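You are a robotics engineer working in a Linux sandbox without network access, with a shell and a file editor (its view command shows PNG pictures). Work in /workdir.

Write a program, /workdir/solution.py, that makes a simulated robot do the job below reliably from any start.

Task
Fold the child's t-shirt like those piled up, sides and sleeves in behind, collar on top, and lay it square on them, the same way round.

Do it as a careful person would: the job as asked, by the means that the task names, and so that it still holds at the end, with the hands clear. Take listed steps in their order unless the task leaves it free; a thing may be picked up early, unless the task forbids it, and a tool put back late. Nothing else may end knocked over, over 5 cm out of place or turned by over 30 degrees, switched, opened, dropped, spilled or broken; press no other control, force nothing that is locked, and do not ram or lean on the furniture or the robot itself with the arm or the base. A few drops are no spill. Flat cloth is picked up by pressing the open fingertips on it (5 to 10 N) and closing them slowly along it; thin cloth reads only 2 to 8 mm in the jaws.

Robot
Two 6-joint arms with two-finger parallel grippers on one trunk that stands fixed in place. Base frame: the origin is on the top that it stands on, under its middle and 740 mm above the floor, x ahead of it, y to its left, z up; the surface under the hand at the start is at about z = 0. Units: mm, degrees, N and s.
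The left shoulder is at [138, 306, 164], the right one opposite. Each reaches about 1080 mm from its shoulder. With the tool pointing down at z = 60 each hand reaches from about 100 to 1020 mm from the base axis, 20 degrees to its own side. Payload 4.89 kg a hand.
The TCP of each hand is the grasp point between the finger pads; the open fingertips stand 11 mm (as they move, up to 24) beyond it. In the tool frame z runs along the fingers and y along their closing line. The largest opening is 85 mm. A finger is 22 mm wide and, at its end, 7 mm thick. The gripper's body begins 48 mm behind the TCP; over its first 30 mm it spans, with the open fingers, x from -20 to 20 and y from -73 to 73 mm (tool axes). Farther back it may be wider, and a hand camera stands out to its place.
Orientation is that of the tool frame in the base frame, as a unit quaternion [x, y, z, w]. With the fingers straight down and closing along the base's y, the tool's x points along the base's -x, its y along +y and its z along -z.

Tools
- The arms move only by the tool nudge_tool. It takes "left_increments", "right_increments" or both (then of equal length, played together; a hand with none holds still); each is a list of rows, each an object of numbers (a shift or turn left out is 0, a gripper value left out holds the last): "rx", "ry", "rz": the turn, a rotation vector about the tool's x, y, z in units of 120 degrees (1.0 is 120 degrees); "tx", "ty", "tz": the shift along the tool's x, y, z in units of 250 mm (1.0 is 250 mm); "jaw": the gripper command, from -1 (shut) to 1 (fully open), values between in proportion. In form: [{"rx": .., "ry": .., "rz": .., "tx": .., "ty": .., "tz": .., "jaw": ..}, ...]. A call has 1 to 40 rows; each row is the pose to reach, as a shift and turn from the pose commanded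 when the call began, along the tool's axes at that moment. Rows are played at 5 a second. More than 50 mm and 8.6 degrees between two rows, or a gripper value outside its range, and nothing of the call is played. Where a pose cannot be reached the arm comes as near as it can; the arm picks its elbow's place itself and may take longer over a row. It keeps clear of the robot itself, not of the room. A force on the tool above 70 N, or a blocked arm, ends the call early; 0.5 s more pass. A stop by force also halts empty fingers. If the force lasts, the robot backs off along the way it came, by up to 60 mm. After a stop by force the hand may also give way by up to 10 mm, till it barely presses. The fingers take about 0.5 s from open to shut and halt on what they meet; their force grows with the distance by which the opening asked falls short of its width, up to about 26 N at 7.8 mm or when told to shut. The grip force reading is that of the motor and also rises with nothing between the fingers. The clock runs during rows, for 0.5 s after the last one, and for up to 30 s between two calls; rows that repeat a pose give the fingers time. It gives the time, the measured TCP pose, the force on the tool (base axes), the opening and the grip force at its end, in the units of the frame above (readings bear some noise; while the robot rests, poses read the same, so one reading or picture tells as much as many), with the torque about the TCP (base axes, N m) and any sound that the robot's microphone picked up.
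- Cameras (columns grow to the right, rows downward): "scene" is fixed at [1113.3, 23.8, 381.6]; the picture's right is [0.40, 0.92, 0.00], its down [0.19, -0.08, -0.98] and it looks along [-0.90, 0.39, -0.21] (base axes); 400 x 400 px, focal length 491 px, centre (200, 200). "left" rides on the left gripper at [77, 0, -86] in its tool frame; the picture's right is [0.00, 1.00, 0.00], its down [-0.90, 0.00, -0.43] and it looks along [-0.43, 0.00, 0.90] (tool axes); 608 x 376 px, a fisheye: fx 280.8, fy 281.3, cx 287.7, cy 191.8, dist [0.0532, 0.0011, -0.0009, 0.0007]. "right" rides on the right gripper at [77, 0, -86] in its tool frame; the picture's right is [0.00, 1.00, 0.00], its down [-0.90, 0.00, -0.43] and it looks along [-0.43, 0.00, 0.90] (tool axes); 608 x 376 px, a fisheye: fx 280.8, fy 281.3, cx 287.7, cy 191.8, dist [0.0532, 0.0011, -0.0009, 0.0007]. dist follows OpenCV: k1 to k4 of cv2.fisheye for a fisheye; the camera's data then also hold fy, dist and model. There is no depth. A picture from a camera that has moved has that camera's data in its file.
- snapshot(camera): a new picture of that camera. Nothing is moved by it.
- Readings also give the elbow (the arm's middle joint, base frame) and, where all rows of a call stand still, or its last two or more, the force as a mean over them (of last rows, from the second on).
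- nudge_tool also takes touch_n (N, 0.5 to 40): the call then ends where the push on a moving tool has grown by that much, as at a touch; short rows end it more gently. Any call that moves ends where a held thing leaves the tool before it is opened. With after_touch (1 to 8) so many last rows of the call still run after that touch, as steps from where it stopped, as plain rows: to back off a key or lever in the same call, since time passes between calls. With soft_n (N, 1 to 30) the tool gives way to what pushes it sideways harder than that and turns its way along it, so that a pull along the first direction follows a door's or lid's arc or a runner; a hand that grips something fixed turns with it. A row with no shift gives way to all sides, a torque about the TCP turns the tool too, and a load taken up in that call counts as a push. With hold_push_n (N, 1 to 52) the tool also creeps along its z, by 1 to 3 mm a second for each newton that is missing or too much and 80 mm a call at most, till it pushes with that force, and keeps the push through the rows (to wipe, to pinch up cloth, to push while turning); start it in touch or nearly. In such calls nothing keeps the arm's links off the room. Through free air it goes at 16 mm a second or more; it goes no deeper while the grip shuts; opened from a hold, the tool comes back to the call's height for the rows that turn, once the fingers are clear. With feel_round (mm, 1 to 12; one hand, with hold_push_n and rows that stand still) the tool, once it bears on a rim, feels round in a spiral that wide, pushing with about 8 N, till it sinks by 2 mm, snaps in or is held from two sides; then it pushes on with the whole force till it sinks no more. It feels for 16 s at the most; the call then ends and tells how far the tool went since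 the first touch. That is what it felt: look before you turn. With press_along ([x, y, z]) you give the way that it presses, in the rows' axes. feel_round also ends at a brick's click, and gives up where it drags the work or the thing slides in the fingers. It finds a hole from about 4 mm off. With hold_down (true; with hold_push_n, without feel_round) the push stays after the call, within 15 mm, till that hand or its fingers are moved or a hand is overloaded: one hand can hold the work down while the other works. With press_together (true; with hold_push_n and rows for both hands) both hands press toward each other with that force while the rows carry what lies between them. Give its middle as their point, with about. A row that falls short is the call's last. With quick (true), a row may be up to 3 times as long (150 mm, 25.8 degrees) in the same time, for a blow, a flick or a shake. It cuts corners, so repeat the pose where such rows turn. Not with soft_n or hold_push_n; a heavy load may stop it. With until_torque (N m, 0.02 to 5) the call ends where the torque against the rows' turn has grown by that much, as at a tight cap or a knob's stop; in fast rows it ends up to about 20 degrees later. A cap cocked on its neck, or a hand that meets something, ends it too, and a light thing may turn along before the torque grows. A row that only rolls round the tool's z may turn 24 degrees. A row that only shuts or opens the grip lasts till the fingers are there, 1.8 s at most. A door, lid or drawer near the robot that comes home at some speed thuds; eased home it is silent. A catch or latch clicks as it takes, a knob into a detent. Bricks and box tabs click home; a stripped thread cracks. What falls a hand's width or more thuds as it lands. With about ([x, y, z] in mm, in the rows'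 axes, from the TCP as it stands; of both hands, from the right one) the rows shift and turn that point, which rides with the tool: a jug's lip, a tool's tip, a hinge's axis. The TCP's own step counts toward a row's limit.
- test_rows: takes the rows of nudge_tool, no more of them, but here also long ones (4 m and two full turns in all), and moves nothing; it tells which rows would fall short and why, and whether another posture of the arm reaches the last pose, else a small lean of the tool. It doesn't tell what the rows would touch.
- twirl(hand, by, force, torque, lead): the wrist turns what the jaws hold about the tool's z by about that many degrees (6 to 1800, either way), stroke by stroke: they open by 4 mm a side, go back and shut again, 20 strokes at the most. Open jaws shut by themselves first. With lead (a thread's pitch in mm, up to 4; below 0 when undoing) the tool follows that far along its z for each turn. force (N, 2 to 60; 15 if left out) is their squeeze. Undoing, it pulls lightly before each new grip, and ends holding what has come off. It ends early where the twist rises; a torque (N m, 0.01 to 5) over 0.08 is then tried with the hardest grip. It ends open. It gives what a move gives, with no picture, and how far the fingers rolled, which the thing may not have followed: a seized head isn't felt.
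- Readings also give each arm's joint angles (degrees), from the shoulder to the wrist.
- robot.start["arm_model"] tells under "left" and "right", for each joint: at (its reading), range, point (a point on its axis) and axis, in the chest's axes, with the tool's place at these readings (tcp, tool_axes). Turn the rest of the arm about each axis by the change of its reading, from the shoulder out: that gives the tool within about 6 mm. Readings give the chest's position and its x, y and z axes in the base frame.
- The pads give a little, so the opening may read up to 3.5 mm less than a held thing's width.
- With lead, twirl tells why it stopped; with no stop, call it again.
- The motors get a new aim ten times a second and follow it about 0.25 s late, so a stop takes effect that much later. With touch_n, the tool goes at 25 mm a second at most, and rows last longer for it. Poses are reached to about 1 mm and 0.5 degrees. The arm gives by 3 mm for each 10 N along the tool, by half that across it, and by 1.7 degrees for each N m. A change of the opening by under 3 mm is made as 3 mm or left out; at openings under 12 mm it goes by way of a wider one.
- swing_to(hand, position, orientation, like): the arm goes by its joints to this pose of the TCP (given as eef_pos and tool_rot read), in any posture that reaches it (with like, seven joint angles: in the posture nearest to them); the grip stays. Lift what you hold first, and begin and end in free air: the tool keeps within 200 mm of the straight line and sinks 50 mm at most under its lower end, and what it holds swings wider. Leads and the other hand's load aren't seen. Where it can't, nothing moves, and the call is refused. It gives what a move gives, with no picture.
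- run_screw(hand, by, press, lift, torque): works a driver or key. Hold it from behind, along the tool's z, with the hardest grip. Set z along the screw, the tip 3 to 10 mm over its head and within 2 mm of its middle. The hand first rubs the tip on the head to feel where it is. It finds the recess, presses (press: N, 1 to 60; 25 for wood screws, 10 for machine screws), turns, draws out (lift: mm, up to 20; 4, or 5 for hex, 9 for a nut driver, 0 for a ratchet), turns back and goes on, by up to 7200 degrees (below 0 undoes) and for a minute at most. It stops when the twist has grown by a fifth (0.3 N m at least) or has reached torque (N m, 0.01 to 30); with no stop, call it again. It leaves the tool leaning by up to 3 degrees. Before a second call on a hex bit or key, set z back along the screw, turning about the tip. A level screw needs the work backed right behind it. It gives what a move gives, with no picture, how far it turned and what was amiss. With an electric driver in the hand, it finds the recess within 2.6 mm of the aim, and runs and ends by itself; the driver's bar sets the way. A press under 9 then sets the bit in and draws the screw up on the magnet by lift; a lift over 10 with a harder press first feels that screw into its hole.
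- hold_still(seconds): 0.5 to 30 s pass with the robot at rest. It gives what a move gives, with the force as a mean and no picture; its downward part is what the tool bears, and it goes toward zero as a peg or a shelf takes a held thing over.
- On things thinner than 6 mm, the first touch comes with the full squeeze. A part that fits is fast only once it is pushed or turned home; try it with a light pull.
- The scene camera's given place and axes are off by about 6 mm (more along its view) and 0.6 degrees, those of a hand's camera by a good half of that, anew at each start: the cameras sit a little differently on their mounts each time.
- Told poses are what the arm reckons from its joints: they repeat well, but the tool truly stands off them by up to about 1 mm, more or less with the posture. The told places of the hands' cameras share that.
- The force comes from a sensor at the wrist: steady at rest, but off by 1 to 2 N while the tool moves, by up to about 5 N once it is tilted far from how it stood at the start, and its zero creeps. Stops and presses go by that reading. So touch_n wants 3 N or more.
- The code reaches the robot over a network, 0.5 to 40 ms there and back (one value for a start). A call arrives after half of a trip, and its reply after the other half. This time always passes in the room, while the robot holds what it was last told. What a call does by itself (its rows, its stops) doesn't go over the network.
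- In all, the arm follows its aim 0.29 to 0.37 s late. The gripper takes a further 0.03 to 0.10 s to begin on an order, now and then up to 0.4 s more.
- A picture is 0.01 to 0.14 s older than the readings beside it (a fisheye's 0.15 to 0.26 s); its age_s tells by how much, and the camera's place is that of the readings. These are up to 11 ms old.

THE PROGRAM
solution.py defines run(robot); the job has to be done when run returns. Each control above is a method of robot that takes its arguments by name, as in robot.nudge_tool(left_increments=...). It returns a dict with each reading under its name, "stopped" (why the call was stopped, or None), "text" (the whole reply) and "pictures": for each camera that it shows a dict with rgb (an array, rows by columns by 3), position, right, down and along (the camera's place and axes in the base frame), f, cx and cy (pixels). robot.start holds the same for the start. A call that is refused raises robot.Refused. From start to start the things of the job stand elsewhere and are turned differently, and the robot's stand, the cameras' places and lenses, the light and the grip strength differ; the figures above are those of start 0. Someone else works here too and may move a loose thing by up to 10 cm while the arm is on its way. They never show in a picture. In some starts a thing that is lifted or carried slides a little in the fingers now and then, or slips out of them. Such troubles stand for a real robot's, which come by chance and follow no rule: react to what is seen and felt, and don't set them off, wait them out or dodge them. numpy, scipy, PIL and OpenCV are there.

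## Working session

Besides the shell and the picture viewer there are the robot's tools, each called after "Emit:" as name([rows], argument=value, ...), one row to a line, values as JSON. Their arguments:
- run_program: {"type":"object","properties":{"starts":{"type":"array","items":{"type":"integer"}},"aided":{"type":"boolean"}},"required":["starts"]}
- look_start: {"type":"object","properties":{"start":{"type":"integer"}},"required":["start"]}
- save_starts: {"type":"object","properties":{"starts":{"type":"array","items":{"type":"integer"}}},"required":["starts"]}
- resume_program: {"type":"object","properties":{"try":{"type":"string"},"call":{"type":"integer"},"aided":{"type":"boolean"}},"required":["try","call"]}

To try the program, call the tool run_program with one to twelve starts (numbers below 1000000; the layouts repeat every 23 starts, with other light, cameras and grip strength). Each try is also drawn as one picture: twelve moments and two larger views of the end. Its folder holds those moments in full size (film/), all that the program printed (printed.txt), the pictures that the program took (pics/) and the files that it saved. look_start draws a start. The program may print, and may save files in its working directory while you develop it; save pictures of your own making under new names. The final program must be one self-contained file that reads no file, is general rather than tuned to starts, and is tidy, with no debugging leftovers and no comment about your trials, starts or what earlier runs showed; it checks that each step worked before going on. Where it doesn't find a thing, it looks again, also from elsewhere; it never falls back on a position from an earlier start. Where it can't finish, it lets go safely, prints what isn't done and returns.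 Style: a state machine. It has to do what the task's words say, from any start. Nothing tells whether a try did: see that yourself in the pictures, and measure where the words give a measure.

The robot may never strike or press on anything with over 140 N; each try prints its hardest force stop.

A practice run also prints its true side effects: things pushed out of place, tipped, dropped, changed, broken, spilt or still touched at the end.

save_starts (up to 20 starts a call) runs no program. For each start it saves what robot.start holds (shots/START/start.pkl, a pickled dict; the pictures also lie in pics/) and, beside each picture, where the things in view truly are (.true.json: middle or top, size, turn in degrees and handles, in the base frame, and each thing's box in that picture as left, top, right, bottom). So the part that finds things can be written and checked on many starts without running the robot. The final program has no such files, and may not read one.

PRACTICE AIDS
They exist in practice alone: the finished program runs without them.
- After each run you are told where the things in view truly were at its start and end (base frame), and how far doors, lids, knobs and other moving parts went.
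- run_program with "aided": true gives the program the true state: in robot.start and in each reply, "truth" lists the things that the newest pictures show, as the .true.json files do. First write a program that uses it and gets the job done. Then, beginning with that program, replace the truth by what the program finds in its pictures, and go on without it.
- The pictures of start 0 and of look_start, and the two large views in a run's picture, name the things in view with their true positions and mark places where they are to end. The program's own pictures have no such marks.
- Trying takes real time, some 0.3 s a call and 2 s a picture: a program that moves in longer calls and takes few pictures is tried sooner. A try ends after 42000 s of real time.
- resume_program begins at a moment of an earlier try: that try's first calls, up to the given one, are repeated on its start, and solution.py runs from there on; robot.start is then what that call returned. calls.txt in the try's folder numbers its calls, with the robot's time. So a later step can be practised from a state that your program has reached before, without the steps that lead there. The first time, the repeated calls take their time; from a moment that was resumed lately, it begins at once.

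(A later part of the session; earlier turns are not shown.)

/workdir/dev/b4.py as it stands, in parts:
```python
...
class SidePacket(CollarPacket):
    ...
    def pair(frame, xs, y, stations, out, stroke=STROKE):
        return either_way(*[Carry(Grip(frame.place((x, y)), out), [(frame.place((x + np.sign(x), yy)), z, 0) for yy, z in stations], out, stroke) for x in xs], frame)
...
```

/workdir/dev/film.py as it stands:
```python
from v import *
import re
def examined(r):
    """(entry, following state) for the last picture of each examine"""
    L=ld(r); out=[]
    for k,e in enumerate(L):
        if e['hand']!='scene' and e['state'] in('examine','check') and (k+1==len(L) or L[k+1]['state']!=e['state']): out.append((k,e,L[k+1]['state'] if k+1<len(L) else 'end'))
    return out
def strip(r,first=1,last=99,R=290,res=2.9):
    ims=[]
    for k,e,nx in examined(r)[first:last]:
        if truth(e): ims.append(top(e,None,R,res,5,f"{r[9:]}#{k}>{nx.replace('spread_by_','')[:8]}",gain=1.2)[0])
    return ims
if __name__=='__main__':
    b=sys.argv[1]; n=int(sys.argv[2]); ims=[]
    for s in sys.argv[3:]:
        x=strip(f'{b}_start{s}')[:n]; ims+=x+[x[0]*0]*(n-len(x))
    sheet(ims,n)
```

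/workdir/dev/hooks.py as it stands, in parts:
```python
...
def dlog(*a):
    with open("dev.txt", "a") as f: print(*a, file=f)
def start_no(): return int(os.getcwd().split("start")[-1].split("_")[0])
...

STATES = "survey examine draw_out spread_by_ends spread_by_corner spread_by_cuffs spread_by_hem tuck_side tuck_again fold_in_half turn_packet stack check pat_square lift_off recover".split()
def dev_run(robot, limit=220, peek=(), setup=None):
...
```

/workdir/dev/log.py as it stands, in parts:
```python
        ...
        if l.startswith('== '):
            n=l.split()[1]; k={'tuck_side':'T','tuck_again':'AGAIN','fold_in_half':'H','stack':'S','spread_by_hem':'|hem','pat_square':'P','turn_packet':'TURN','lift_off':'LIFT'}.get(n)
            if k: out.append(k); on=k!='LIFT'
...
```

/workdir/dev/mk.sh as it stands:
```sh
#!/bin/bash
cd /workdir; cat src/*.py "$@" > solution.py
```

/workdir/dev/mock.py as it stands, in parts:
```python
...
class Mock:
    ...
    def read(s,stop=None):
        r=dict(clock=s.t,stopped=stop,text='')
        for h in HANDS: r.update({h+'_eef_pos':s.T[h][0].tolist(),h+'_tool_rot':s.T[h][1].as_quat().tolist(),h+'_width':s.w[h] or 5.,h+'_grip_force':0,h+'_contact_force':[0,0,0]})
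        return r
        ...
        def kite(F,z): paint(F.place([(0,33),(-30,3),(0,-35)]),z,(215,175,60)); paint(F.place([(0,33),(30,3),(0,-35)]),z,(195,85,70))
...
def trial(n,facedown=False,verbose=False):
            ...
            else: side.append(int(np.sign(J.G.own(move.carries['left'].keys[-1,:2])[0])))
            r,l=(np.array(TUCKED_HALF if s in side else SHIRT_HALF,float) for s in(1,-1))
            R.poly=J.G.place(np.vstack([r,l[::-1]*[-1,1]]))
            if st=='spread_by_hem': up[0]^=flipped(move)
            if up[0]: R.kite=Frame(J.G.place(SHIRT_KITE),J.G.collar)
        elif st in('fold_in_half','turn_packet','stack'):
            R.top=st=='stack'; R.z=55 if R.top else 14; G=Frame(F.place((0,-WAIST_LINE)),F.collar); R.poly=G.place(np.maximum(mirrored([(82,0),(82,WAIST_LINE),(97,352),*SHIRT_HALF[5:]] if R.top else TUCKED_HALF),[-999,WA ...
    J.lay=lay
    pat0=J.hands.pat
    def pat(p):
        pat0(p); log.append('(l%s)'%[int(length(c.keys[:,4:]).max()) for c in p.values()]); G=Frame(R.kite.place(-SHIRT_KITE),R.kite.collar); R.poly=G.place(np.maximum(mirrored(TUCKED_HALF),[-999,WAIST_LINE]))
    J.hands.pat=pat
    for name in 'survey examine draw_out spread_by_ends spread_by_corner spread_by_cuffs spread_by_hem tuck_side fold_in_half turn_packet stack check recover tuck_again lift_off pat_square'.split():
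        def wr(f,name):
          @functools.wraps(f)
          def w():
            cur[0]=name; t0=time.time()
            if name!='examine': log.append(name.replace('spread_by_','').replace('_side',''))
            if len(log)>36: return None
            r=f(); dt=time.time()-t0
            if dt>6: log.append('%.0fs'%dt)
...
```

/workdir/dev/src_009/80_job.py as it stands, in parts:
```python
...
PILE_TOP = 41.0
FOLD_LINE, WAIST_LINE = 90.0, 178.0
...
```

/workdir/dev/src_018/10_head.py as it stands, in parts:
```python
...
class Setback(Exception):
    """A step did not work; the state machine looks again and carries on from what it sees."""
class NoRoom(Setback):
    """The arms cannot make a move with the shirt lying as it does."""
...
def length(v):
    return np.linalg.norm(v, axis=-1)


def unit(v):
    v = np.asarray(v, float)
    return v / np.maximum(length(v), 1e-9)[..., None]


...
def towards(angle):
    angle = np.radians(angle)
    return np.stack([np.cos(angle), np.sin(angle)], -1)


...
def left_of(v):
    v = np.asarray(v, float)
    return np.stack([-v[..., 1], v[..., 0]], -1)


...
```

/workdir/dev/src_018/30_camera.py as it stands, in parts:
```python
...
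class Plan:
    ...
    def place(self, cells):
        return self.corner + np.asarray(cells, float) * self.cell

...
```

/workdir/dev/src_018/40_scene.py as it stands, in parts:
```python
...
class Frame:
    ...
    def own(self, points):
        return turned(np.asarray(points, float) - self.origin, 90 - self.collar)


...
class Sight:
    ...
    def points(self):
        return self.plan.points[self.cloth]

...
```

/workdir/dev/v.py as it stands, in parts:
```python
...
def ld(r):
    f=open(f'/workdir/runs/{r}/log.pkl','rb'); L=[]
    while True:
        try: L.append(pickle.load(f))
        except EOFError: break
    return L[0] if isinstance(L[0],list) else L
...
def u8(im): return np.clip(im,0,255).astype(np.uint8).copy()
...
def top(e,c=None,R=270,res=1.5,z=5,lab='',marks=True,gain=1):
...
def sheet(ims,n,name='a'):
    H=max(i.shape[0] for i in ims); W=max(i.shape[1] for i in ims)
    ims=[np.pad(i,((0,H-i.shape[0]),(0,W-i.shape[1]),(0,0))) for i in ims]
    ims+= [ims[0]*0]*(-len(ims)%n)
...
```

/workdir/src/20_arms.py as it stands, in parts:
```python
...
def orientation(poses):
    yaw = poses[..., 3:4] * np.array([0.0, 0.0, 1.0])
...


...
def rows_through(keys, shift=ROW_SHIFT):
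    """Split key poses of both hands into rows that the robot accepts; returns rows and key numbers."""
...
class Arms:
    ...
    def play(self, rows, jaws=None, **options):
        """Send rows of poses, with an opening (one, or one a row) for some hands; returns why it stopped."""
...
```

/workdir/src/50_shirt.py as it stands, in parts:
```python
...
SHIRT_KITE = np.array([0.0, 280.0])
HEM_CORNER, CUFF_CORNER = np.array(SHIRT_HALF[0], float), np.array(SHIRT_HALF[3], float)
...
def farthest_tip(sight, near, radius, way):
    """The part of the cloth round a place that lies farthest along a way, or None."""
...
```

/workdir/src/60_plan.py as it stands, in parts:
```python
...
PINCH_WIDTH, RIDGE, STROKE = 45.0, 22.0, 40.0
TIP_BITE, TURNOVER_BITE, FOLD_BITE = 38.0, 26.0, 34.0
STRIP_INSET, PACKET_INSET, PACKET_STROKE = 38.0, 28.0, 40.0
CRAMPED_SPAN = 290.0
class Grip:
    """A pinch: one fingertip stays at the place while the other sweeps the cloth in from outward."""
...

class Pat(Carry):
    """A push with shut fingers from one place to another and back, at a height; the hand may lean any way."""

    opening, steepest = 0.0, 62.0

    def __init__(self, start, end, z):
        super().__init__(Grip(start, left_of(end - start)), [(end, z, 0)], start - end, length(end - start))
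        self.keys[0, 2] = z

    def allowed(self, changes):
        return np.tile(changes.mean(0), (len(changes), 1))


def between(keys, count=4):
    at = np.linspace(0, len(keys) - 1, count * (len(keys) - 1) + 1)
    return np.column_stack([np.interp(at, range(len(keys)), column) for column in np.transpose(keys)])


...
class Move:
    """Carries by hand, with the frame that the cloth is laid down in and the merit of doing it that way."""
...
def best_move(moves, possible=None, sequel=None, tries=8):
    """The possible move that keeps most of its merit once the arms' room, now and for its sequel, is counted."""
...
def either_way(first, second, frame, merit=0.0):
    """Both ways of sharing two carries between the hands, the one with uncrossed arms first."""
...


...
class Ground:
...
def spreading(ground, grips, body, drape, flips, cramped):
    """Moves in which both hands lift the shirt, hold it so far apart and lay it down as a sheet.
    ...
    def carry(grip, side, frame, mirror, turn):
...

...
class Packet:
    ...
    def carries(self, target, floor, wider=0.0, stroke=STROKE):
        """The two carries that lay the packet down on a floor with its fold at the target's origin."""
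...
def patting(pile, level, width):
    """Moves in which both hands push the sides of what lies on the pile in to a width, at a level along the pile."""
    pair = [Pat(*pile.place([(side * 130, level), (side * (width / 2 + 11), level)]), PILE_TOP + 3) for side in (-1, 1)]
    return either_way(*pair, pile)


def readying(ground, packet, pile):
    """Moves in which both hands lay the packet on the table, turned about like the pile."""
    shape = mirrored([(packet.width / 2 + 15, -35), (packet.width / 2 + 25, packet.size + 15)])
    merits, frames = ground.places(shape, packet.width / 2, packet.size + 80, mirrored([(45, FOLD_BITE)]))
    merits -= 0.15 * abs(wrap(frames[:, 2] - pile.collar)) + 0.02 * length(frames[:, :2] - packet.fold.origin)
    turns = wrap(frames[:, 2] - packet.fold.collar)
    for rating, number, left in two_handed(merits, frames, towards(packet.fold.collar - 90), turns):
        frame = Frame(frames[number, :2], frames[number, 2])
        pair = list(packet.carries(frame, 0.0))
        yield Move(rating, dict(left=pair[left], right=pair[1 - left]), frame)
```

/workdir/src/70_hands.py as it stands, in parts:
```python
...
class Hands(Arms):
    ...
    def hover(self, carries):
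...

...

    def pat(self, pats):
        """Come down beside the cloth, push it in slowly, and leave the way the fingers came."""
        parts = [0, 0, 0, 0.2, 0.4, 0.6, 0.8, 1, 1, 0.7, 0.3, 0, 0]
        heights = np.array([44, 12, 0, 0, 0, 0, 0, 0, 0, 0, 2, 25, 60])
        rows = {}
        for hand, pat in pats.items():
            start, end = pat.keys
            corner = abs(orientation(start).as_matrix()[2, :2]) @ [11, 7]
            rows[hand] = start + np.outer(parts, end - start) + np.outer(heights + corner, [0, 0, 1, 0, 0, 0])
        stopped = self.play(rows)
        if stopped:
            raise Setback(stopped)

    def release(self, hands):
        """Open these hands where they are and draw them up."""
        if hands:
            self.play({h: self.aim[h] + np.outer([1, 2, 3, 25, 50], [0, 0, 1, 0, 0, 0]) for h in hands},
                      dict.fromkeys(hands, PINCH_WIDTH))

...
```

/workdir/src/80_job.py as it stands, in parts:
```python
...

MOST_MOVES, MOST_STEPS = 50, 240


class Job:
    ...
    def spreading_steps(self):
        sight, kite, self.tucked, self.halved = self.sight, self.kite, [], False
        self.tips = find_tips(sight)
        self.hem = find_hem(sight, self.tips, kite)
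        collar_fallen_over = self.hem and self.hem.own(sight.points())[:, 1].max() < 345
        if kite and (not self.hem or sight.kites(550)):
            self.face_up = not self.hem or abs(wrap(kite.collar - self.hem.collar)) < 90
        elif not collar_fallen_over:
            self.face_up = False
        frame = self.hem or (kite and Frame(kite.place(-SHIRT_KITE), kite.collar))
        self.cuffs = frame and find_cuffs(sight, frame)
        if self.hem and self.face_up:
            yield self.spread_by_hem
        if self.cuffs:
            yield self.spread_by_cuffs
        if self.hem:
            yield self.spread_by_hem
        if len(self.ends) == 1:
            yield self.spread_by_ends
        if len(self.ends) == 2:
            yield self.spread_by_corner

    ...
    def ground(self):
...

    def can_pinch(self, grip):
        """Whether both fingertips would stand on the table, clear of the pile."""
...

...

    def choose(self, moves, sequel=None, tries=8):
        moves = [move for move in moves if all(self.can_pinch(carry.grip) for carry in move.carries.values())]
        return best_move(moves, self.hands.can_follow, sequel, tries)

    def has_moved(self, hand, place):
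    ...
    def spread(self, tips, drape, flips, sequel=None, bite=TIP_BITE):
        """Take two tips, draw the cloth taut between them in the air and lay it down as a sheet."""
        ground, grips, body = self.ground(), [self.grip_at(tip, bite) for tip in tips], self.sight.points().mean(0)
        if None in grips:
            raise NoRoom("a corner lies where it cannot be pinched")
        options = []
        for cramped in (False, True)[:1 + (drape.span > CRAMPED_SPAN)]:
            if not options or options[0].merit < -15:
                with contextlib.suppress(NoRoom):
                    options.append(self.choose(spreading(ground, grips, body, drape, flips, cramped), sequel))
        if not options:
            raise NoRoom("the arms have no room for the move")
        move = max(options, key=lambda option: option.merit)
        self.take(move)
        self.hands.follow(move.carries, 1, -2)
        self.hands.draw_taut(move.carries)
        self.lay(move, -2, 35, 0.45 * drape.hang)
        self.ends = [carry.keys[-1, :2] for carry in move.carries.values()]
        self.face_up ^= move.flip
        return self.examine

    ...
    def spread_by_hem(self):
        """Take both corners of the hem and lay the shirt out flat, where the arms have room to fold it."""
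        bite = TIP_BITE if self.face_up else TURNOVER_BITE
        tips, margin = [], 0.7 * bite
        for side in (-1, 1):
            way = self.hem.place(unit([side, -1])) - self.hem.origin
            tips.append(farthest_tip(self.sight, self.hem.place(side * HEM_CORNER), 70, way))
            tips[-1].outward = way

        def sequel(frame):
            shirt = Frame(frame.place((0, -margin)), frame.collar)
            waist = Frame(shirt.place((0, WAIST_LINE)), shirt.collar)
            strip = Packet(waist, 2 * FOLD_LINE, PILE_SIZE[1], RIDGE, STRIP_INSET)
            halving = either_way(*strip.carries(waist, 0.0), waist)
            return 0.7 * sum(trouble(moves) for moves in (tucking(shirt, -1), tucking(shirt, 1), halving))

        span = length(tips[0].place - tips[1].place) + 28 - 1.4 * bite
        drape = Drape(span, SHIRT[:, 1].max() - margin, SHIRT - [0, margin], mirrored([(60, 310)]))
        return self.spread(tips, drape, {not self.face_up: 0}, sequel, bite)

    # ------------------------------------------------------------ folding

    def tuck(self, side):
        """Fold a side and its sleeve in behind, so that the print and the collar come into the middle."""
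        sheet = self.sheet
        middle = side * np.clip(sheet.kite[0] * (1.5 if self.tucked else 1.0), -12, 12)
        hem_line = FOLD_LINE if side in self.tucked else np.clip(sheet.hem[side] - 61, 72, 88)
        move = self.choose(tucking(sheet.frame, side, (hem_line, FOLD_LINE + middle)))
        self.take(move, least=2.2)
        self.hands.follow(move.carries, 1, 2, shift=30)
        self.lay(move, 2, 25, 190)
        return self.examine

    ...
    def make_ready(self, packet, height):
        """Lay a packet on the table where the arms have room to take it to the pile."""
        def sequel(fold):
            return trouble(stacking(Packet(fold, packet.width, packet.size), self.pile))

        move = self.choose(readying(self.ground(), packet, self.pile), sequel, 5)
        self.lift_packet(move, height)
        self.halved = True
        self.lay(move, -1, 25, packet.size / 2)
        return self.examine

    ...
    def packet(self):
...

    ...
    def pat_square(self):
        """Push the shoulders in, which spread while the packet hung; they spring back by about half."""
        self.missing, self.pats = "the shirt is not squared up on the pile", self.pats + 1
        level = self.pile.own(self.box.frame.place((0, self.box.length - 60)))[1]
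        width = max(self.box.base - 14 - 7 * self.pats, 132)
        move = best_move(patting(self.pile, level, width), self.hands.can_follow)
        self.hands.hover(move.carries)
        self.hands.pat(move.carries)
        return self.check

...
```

View /workdir/view/a.png

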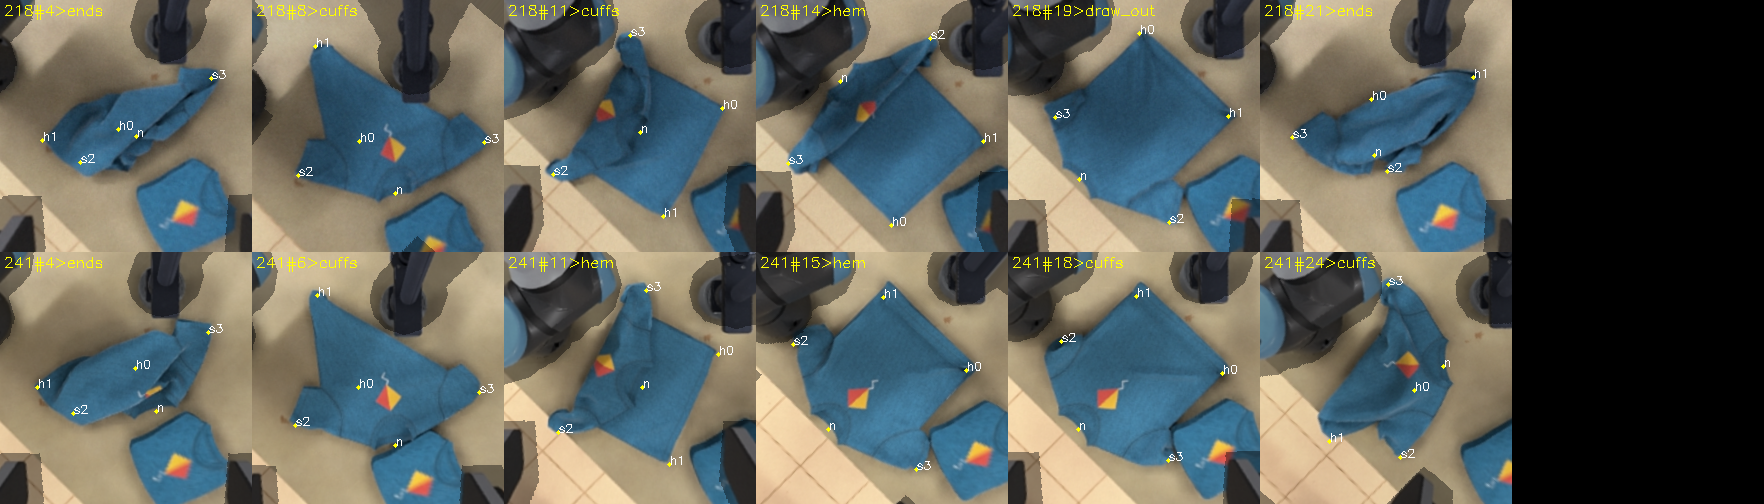

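```bash
cd /workdir/dev; export OMP_NUM_THREADS=1; cat > t30.py <<'E'
from film import *
ims=[]
for a in sys.argv[1:]:
    r,k=a.split('#'); e=ld(r)[int(k)]
    im,pl=top(e,None,260,1.0,5,a,gain=1.0)
    g=im.astype(np.float32); m=cv2.GaussianBlur(g,(0,0),12); im=u8(m*1.2+(g-m)*3)
    ims.append(im)
sheet(ims,3)
E
for s in 232 233 235 241; do echo $s; grep -E "^(== spread_by_hem|move|[0-9]+ snap|Sheet)" ../runs/019_start$s/dev.txt | grep -A4 "== spread_by_hem" | cut -c1-200 | head -12; done
```

```text
232
== spread_by_hem
move 36 flip [160.   0.] 15 {'left': ([521.0, 47.0], [-74.0, 0.0, 0.0], [125.0, 131.0, 8.0, -30.0, 0.0, -1.0], 40.0), 'right': ([403.0, -165.0], [16.0, 0.0, 0.0], [195.0, -131.0, 8.0, 60.0, 0.0, 0.0],
57 snap#13 left ([[554.0, 58.0, 2.0], [415.0, -194.0, 10.0], [149.0, -120.0, 1.0], [376.0, 238.0, 8.0]], [308.0, 19.0, 2.0], 0.75, 29.0)
64 snap#14 left ([[130.0, 147.0, 11.0], [197.0, -114.0, 18.0], [436.0, -155.0, 5.0], [350.0, 246.0, 12.0]], [477.0, 54.0, 5.0], 0.88, 25.0)
Sheet {'frame': ([108.0, -6.0], 9.6), 'kite': [-5.0, -9.0], 'lack': 29.0, 'hem': [149.0, 144.0], 'excess': [16.0, 9.0], 'loose': [], 'stray': 16.0} True
== spread_by_hem
move 38  [160.   0.] 15 {'left': ([137.0, 120.0], [57.0, 0.0, 0.0], [126.0, 126.0, 8.0, 59.0, 0.0, -1.0], 40.0), 'right': ([188.0, -108.0], [-33.0, 0.0, 0.0], [194.0, -126.0, 8.0, -31.0, 0.0, 0.0], 40
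67 snap#15 left ([[130.0, 147.0, 11.0], [197.0, -114.0, 18.0], [436.0, -155.0, 5.0], [350.0, 246.0, 12.0]], [477.0, 54.0, 5.0], 0.88, 25.0)
74 snap#16 left ([[111.0, 140.0, 22.0], [211.0, -123.0, 14.0], [422.0, -108.0, 1.0], [329.0, 212.0, 7.0]], [474.0, 83.0, 4.0], 0.86, 34.0)
Sheet {'frame': ([114.0, -13.0], 15.3), 'kite': [-4.0, -13.0], 'lack': 22.0, 'hem': [149.0, 145.0], 'excess': [9.0, 8.0], 'loose': [], 'stray': 9.0} True
--
== spread_by_hem
233
== spread_by_hem
move 36 flip [160.   0.] 15 {'left': ([525.0, 81.0], [-71.0, 0.0, 0.0], [125.0, 130.0, 8.0, -29.0, 0.0, -1.0], 40.0), 'right': ([413.0, -132.0], [19.0, 0.0, 0.0], [195.0, -130.0, 8.0, 61.0, 0.0, 0.0],
57 snap#13 left ([[555.0, 91.0, 2.0], [420.0, -155.0, 7.0], [148.0, -108.0, 1.0], [384.0, 249.0, 7.0]], [324.0, 27.0, 2.0], 0.73, 22.0)
64 snap#14 left ([[117.0, 123.0, 10.0], [162.0, -133.0, 9.0], [456.0, -192.0, 6.0], [383.0, 232.0, 9.0]], [498.0, 34.0, 8.0], 0.97, 20.0)
Sheet {'frame': ([123.0, -23.0], 8.4), 'kite': [-3.0, 2.0], 'lack': 3.0, 'hem': [145.0, 143.0], 'excess': [10.0, 12.0], 'loose': [], 'stray': 12.0} True
235
== spread_by_hem
move 36 flip [ 200. -120.] 30 {'left': ([391.0, 115.0], [-16.0, 0.0, 0.0], [135.0, -8.0, 8.0, -17.0, 13.0, 4.0], 40.0), 'right': ([505.0, -87.0], [74.0, 0.0, 0.0], [265.0, -232.0, 8.0, 74.0, 5.0, 3.0]
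47 snap#11 left ([[403.0, 147.0, 2.0], [534.0, -94.0, 8.0], [374.0, -270.0, 6.0], [155.0, 111.0, 2.0]], [329.0, -38.0, 6.0], 0.68, 22.0)
54 snap#12 right ([[133.0, -9.0, 25.0], [284.0, -230.0, 15.0], [525.0, -185.0, 2.0], [315.0, 202.0, 6.0]], [486.0, 47.0, 2.0], 0.9, 27.0)
Sheet {'frame': ([177.0, -139.0], 32.3), 'kite': [4.0, -9.0], 'lack': 22.0, 'hem': [143.0, 144.0], 'excess': [7.0, 24.0], 'loose': [], 'stray': 24.0} True
== spread_by_hem
move 39  [ 220. -120.] 30 {'left': ([161.0, -15.0], [76.0, 0.0, 0.0], [156.0, -9.0, 8.0, 74.0, 6.0, 1.0], 40.0), 'right': ([279.0, -210.0], [-14.0, 0.0, -0.0], [284.0, -231.0, 8.0, -15.0, 2.0, 1.0], 4
57 snap#13 left ([[133.0, -9.0, 25.0], [284.0, -230.0, 15.0], [525.0, -185.0, 2.0], [315.0, 202.0, 6.0]], [486.0, 47.0, 2.0], 0.9, 27.0)
64 snap#14 right ([[108.0, -19.0, 14.0], [245.0, -270.0, 13.0], [483.0, -151.0, 1.0], [328.0, 126.0, 1.0]], [498.0, 41.0, 2.0], 0.91, 34.0)
Sheet {'frame': ([179.0, -146.0], 29.6), 'kite': [-5.0, -4.0], 'lack': 3.0, 'hem': [140.0, 146.0], 'excess': [6.0, 5.0], 'loose': [], 'stray': 6.0} True
241
== spread_by_hem
move -95 flip [120. -60.] -45 {'left': ([125.0, -43.0], [20.0, 6.0, 2.0], [215.0, 35.0, 8.0, -91.0, 0.0, 0.0], 40.0), 'right': ([345.0, -138.0], [110.0, 0.0, 0.0], [25.0, -155.0, 8.0, -4.0, 0.0, 7.0],
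45 snap#12 left ([[123.0, -9.0, 2.0], [377.0, -122.0, 12.0], [302.0, -377.0, 16.0], [-23.0, -174.0, 14.0]], [200.0, -184.0, 6.0], 0.66, 32.0)
52 snap#13 right ([[205.0, 16.0, 20.0], [36.0, -177.0, 15.0], [144.0, -382.0, 6.0], [431.0, -100.0, 15.0]], [339.0, -302.0, 5.0], 0.87, 31.0)
54 snap#14 right ([[205.0, 16.0, 20.0], [36.0, -177.0, 15.0], [144.0, -382.0, 6.0], [431.0, -100.0, 15.0]], [339.0, -302.0, 5.0], 0.87, 31.0)
--
== spread_by_hem
move -106  [120. -60.] -45 {'left': ([200.0, -2.0], [1.0, 0.0, 0.0], [210.0, 30.0, 8.0, 1.0, 0.0, 0.0], 40.0), 'right': ([41.0, -163.0], [-89.0, -0.0, 4.0], [30.0, -150.0, 8.0, -100.0, 13.0, 0.0], 40.
60 snap#16 left ([[205.0, 16.0, 20.0], [36.0, -177.0, 15.0], [144.0, -382.0, 6.0], [431.0, -100.0, 15.0]], [339.0, -302.0, 5.0], 0.87, 31.0)
67 snap#17 right ([[216.0, 45.0, 18.0], [39.0, -152.0, 9.0], [142.0, -324.0, 1.0], [416.0, -79.0, 14.0]], [344.0, -286.0, 4.0], 0.85, 34.0)
Sheet {'frame': ([99.0, -43.0], -44.3), 'kite': [5.0, -29.0], 'lack': 25.0, 'hem': [148.0, 141.0], 'excess': [10.0, 20.0], 'loose': [], 'stray': 20.0} True
```

```bash
cd /workdir/dev; export OMP_NUM_THREADS=1; rm -f ../view/a.png; python t30.py 019_start232#14 019_start232#16 019_start233#14 019_start235#12 019_start235#14 019_start241#13
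```

```text
(no output)
```

View /workdir/view/a.png

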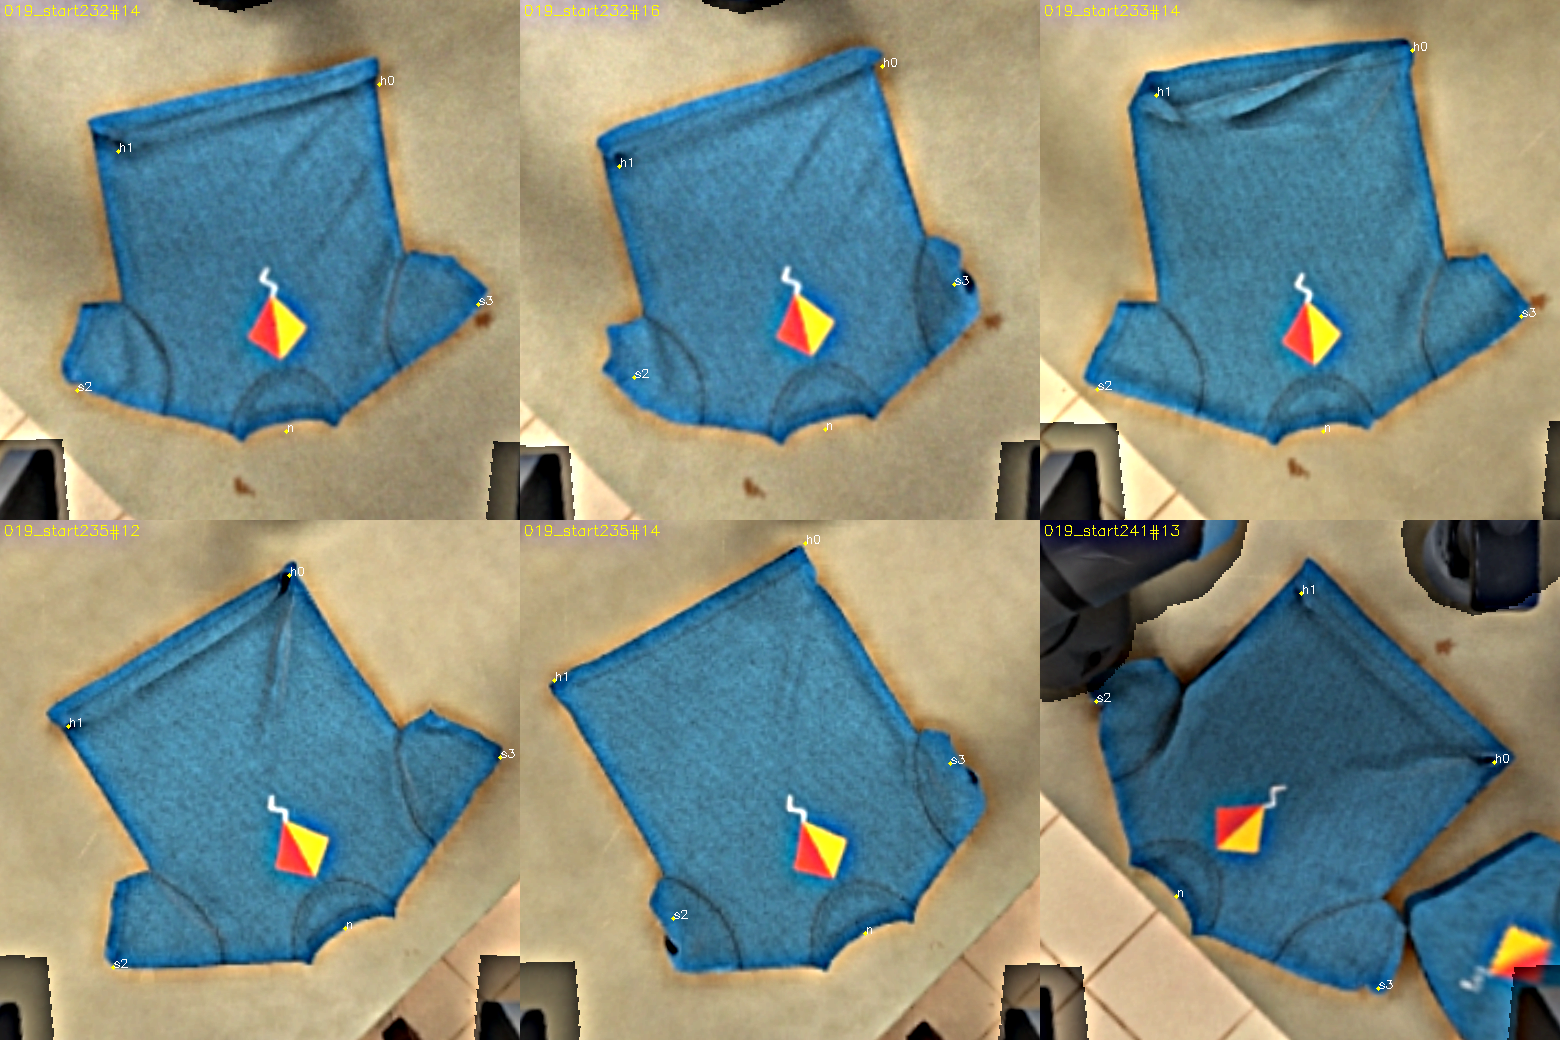

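```bash
cd /workdir; cp -r src dev/src_019; python - <<'E'
import re
def sub(f,a,b,n=1):
    s=open(f).read(); assert s.count(a)>=1,(f,a); open(f,'w').write(s.replace(a,b) if n==0 else s.replace(a,b,n))
P,H,J='src/60_plan.py','src/70_hands.py','src/80_job.py'
# a general push with shut fingers
s=open(P).read()
a=s.index('class Pat(Carry):'); b=s.index('def between(')
s=s[:a]+'''class Push(Carry):
    """A way of shut fingers through stations (place, height), flat side first; the hand may lean any way."""

    opening, steepest = 0.0, 62.0

    def __init__(self, stations):
        (start, z), (second, _) = stations[:2]
        super().__init__(Grip(start, left_of(second - start)), [(*station, 0) for station in stations[1:]], start, 0.0)
        self.keys[0, 2] = z

    def allowed(self, changes):
        return np.tile(changes.mean(0), (len(changes), 1))


'''+s[b:]
s=s.replace('''    pair = [Pat(*pile.place([(side * 130, level), (side * (width / 2 + 11), level)]), PILE_TOP + 3) for side in (-1, 1)]
    return either_way(*pair, pile)
''','''    pair = [Push([(pile.place((side * x, level)), PILE_TOP + 3) for x in (130, width / 2 + 11, 130)]) for side in (-1, 1)]
    return either_way(*pair, pile)


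def unrolling(hem):
    """Moves in which both hands sweep up and outward over a hem that is rolled back, so that it falls open."""
    way = ((62, 5), (36, 5), (14, 19), (-30, 19))
    return [move for x in (80, 105) for move in
            either_way(*(Push([(hem.place((side * x, y)), z) for y, z in way]) for side in (-1, 1)), hem, -0.3 * x)]
''')
s=s.replace('''def readying(ground, packet, pile):
    """Moves in which both hands lay the packet on the table, turned about like the pile."""''','''def readying(ground, packet, pile):
    """Moves in which both hands lay the packet on the table, turned about like the pile; short of room they stand wider."""''')
s=s.replace('''        pair = list(packet.carries(frame, 0.0))
        yield Move(rating, dict(left=pair[left], right=pair[1 - left]), frame)''','''        pair = list(packet.carries(frame, 0.0, wider))
        yield Move(rating, dict(left=pair[left], right=pair[1 - left]), frame)''')
s=s.replace('def readying(ground, packet, pile):','def readying(ground, packet, pile, wider):').replace('; short of room they stand wider."""','."""')
open(P,'w').write(s)
s=open(H).read()
a=s.index('    def pat(self, pats):'); b=s.index('    def release(')
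s=s[:a]+'''    def push(self, pushes):
        """Come down with shut fingers, go slowly through the key poses with their lowest edge, and rise again."""
        self.hover(pushes)
        keys = {}
        for hand, push in pushes.items():
            edge = abs(orientation(push.keys[0]).as_matrix()[2, :2]) @ [11, 7]
            keys[hand] = push.keys + [0, 0, edge, 0, 0, 0]
        down = {h: k[0] + np.outer([88, 44, 12, 0], [0, 0, 1, 0, 0, 0]) for h, k in keys.items()}
        up = {h: k[-1] + np.outer([25, 60], [0, 0, 1, 0, 0, 0]) for h, k in keys.items()}
        along_cloth = rows_through({h: [k[0], *k] for h, k in keys.items()}, 12)
        stopped = self.play({h: np.vstack([down[h], along_cloth[h], up[h]]) for h in keys})
        if stopped:
            raise Setback(stopped)

'''+s[b:]
open(H,'w').write(s)
sub(J,'''        move = best_move(patting(self.pile, level, width), self.hands.can_follow)
        self.hands.hover(move.carries)
        self.hands.pat(move.carries)
''','''        self.hands.push(best_move(patting(self.pile, level, width), self.hands.can_follow).carries)
''')
sub(J,'self.box.length - 60','self.box.length - PAT_LEVEL')
sub(J,'MOST_MOVES, MOST_STEPS = 50, 240','MOST_MOVES, MOST_STEPS = 50, 240\nPAT_LEVEL, FLAP = 50.0, 68.0')
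sub(J,'hem_line = FOLD_LINE if side in self.tucked else np.clip(sheet.hem[side] - 61, 72, 88)','hem_line = FOLD_LINE - 7 if side in self.tucked else np.clip(sheet.hem[side] - FLAP, 68, 82)')
sub(J,'''        move = self.choose(readying(self.ground(), packet, self.pile), sequel, 5)
''','''        wider = 5.0 * self.failures[self.state.__name__]
        move = self.choose(readying(self.ground(), packet, self.pile, wider), sequel, 5)
''')
E
grep -n "either_way" src/*.py | head -3; cat dev/t28.py | head -30
```

```text
src/60_plan.py:151:def either_way(first, second, frame, merit=0.0):
src/60_plan.py:279:    return either_way(*pair, shirt)
src/60_plan.py:306:            for move in either_way(*packet.carries(target, PILE_TOP, wider, stroke), target, merit)]
from v import *
PILES={0:(696,293,131),5:(327,-503,42),6:(396,-632,44),9:(409,-601,46),17:(280,-486,37),18:(289,-481,47),22:(301,-497,58),11:(377,48,116),13:(417,55,137)}
for n,(x,y,c) in PILES.items():
    pile=Frame((x,y),c); out=[]
    for mv in patting(pile,40,142):
        for cr,keys in ways_round(mv.carries)[:2]:
            k,loss=lean_clear(mv.carries,keys); sw={h:mv.carries[h].swept(k[h]) for h in HANDS}
            L,R=(own_room(h,sw[h]) for h in HANDS)
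            out.append('[L%d R%d gap%d lean%s]'%(L[1].min(),R[1].min(),gap(L[0],R[0]).min(),[k[h][0,3:].round().astype(int).tolist() for h in HANDS]))
    print(n,*out)
```

```bash
cd /workdir; python - <<'E'
def sub(f,a,b,n=1):
    s=open(f).read(); assert s.count(a)>=1,(f,a); open(f,'w').write(s.replace(a,b) if n==0 else s.replace(a,b,n))
P,H,J='src/60_plan.py','src/70_hands.py','src/80_job.py'
sub(J,'''    def choose(self, moves, sequel=None, tries=8):
        moves = [move for move in moves if all(self.can_pinch(carry.grip) for carry in move.carries.values())]
        return best_move(moves, self.hands.can_follow, sequel, tries)
''','''    def choose(self, *kinds, sequel=None, tries=8, good=-math.inf):
        """The best possible move; each further kind of move is considered only while no good one is found."""
        found = []
        for moves in kinds:
            if not any(move.merit > good for move in found):
                moves = [move for move in moves if all(self.can_pinch(carry.grip) for carry in move.carries.values())]
                with contextlib.suppress(NoRoom):
                    found.append(best_move(moves, self.hands.can_follow, sequel, tries))
        if not found:
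            raise NoRoom("the arms have no room for the move")
        return max(found, key=lambda move: move.merit)
''')
sub(J,'''        options = []
        for cramped in (False, True)[:1 + (drape.span > CRAMPED_SPAN)]:
            if not options or options[0].merit < -15:
                with contextlib.suppress(NoRoom):
                    options.append(self.choose(spreading(ground, grips, body, drape, flips, cramped), sequel))
        if not options:
            raise NoRoom("the arms have no room for the move")
        move = max(options, key=lambda option: option.merit)
''','''        kinds = [spreading(ground, grips, body, drape, flips, cramped)
                 for cramped in (False, True)[:1 + (drape.span > CRAMPED_SPAN)]]
        move = self.choose(*kinds, sequel=sequel, good=-15)
''')
sub(J,'''        wider = 5.0 * self.failures[self.state.__name__]
        move = self.choose(readying(self.ground(), packet, self.pile, wider), sequel, 5)
''','''        kinds = [readying(self.ground(), packet, self.pile, wider) for wider in (0, packet.inset - 18)]
        move = self.choose(*kinds, sequel=sequel, tries=5)
''')
sub(J,'''        if self.hem and self.face_up:
            yield self.spread_by_hem
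''','''        if self.hem and self.face_up:
            laid_by_hem = self.history[-1:] in (["spread_by_hem"], ["unroll_hem"])
            rolled = laid_by_hem and kite and 14 < SHIRT_KITE[1] - self.hem.own(kite.origin)[1] < 55
            yield self.unroll_hem if rolled else self.spread_by_hem
''')
sub(J,'''        bite = TIP_BITE if self.face_up else TURNOVER_BITE
        tips, margin = [], 0.7 * bite
        for side in (-1, 1):
            way = self.hem.place(unit([side, -1])) - self.hem.origin
            tips.append(farthest_tip(self.sight, self.hem.place(side * HEM_CORNER), 70, way))
            tips[-1].outward = way
''','''        bite, aside = (TIP_BITE, None) if self.face_up else TURNOVER
        tips, margin = [], 0.7 * bite if aside is None else aside
        for side in (-1, 1):
            way = self.hem.place(unit([side, -1])) - self.hem.origin
            tips.append(farthest_tip(self.sight, self.hem.place(side * HEM_CORNER), 70, way))
            tips[-1].outward = way
            if aside is not None:
                tips[-1].outward = side * towards(self.hem.collar - 90)
                tips[-1].place += aside * towards(self.hem.collar)
''')
sub(J,'''span = length(tips[0].place - tips[1].place) + 28 - 1.4 * bite''','''span = length(tips[0].place - tips[1].place) + (28 - 1.4 * bite if aside is None else 40 - 2 * bite)''')
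sub(J,'''    # ------------------------------------------------------------ folding
''','''    def unroll_hem(self):
        self.history.append("unroll_hem")
        self.hands.push(best_move(unrolling(self.hem), self.hands.can_follow).carries)
        return self.examine

    # ------------------------------------------------------------ folding
''')
sub(P,'TIP_BITE, TURNOVER_BITE, FOLD_BITE = 38.0, 26.0, 34.0','TIP_BITE, FOLD_BITE = 38.0, 34.0\nTURNOVER = 32.0, None')
sub('dev/hooks.py','spread_by_hem tuck_side','spread_by_hem unroll_hem tuck_side')
sub('dev/mock.py','spread_by_hem tuck_side fold','spread_by_hem unroll_hem tuck_side fold')
sub('dev/mock.py','pat0=J.hands.pat','pat0=J.hands.push')
sub('dev/mock.py','J.hands.pat=pat','J.hands.push=pat')
sub('dev/log.py',"'pat_square':'P',","'pat_square':'P','unroll_hem':'UNROLL',")
E
cat > dev/b6.py <<'E'

VARIANTS = [(32.0, None), (34.0, 8.0), (28.0, 3.0)]
def run(robot):
    global TURNOVER, PACKET_STROKE, PAT_LEVEL
    n = start_no()
    cramped = n % 23 in (11, 13)
    TURNOVER = VARIANTS[n % 3]
    PAT_LEVEL = 50.0 if n % 2 else 42.0
    def setup(J):
        if cramped: return
        spread0, steps0, fold0, count = J.spread, J.spreading_steps, J.folding_steps, [0]
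        def spread(tips, drape, flips, *a):
            if drape.hang == 300 and not count[0]: flips = {J.face_up: 0}
            return spread0(tips, drape, flips, *a)
        def turn():
            global TURNOVER
            TURNOVER = VARIANTS[(n + count[0]) % 3]; dlog("VARIANT", TURNOVER)
            J.face_up = False; count[0] += 1
            return J.spread_by_hem()
        def unroll():
            return J.unroll_hem()
        def steps():
            usual = list(steps0())
            if J.hem: dlog("HEM length %.0f" % J.hem.own(J.sight.points())[:, 1].max(), J.kite and J.hem.own(J.kite.origin).round())
            if J.hem and count[0] < 3:
                if count[0] and J.hem.own(J.sight.points())[:, 1].max() < 368 and J.history[-2:] != ["unroll"] * 2:
                    yield J.unroll_hem
                yield turn
            yield from usual
        def folding():
            if count[0] >= 3: yield from fold0()
        J.spread, J.spreading_steps, J.folding_steps = spread, steps, folding
    dev_run(robot, 330, (), setup)
E
cd dev; export OMP_NUM_THREADS=1; (timeout 500 python mock.py 0 11 > m1.txt 2>&1 &); timeout 500 python mock.py 6 13d; sleep 20; cat m1.txt
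```

```text
done: the shirt lies folded on the pile
6 t=187 survey draw_out (320,140,-90 m41 l0) ends (260,-40,15 m40 l4) cuffs (460,-220,120 m26 l10) hem ROOM2:draw_taut/spread (240,-200,45 m29 l4) 8s tuck (221,-218,45 m-1 l1) tuck (221,-218,44 m0 l0) fold_in_half (300,-80,45 m-11 l6) 19s stack ROOM-2:lay/lay (318,-700,41 m-53 l55) check pat_square (l[28, 0]) check
done: the shirt lies folded on the pile
13 t=227 survey draw_out (120,80,-60 m1 l1) ends (100,-40,-30 m-25 l24) 7s corner cuffs (140,-240,45 m-72 l20) 12s 12s hem (180,140,-90 m-101 l39) 9s hem ROOM-0:take/spread (120,-60,-45 m-82 l25) 24s tuck (101,-40,-45 m-12 l13) tuck (101,-40,-45 m-5 l8) fold_in_half (140,-120,-30 m-49 l17) 24s stack (492,-15,135 m-36 l32) check pat_square (l[0, 0]) check
done: the shirt lies folded on the pile
0 t=170 survey draw_out (360,-160,90 m46 l0) ends (280,-40,15 m47 l0) corner cuffs (260,80,-30 m45 l0) hem (500,-60,135 m38 l1) tuck (518,-79,134 m0 l0) tuck (519,-79,134 m0 l0) fold_in_half (440,-60,135 m26 l6) 7s stack (775,216,131 m-14 l22) check pat_square (l[0, 0]) check
done: the shirt lies folded on the pile
11 t=188 survey draw_out (120,60,-60 m-14 l7) ends (80,-20,-30 m-46 l18) 7s cuffs (320,-280,135 m-141 l47) 16s hem (120,-60,-45 m-85 l23) 12s tuck (101,-40,-45 m-11 l13) tuck (100,-40,-45 m-5 l8) fold_in_half (140,-120,-45 m-34 l17) 8s stack (430,-52,115 m-17 l22) check pat_square (l[0, 0]) check
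```

```bash
cd /workdir; dev/mk.sh dev/hooks.py dev/b6.py; python -c "import solution"
```

```text
(no output)
```

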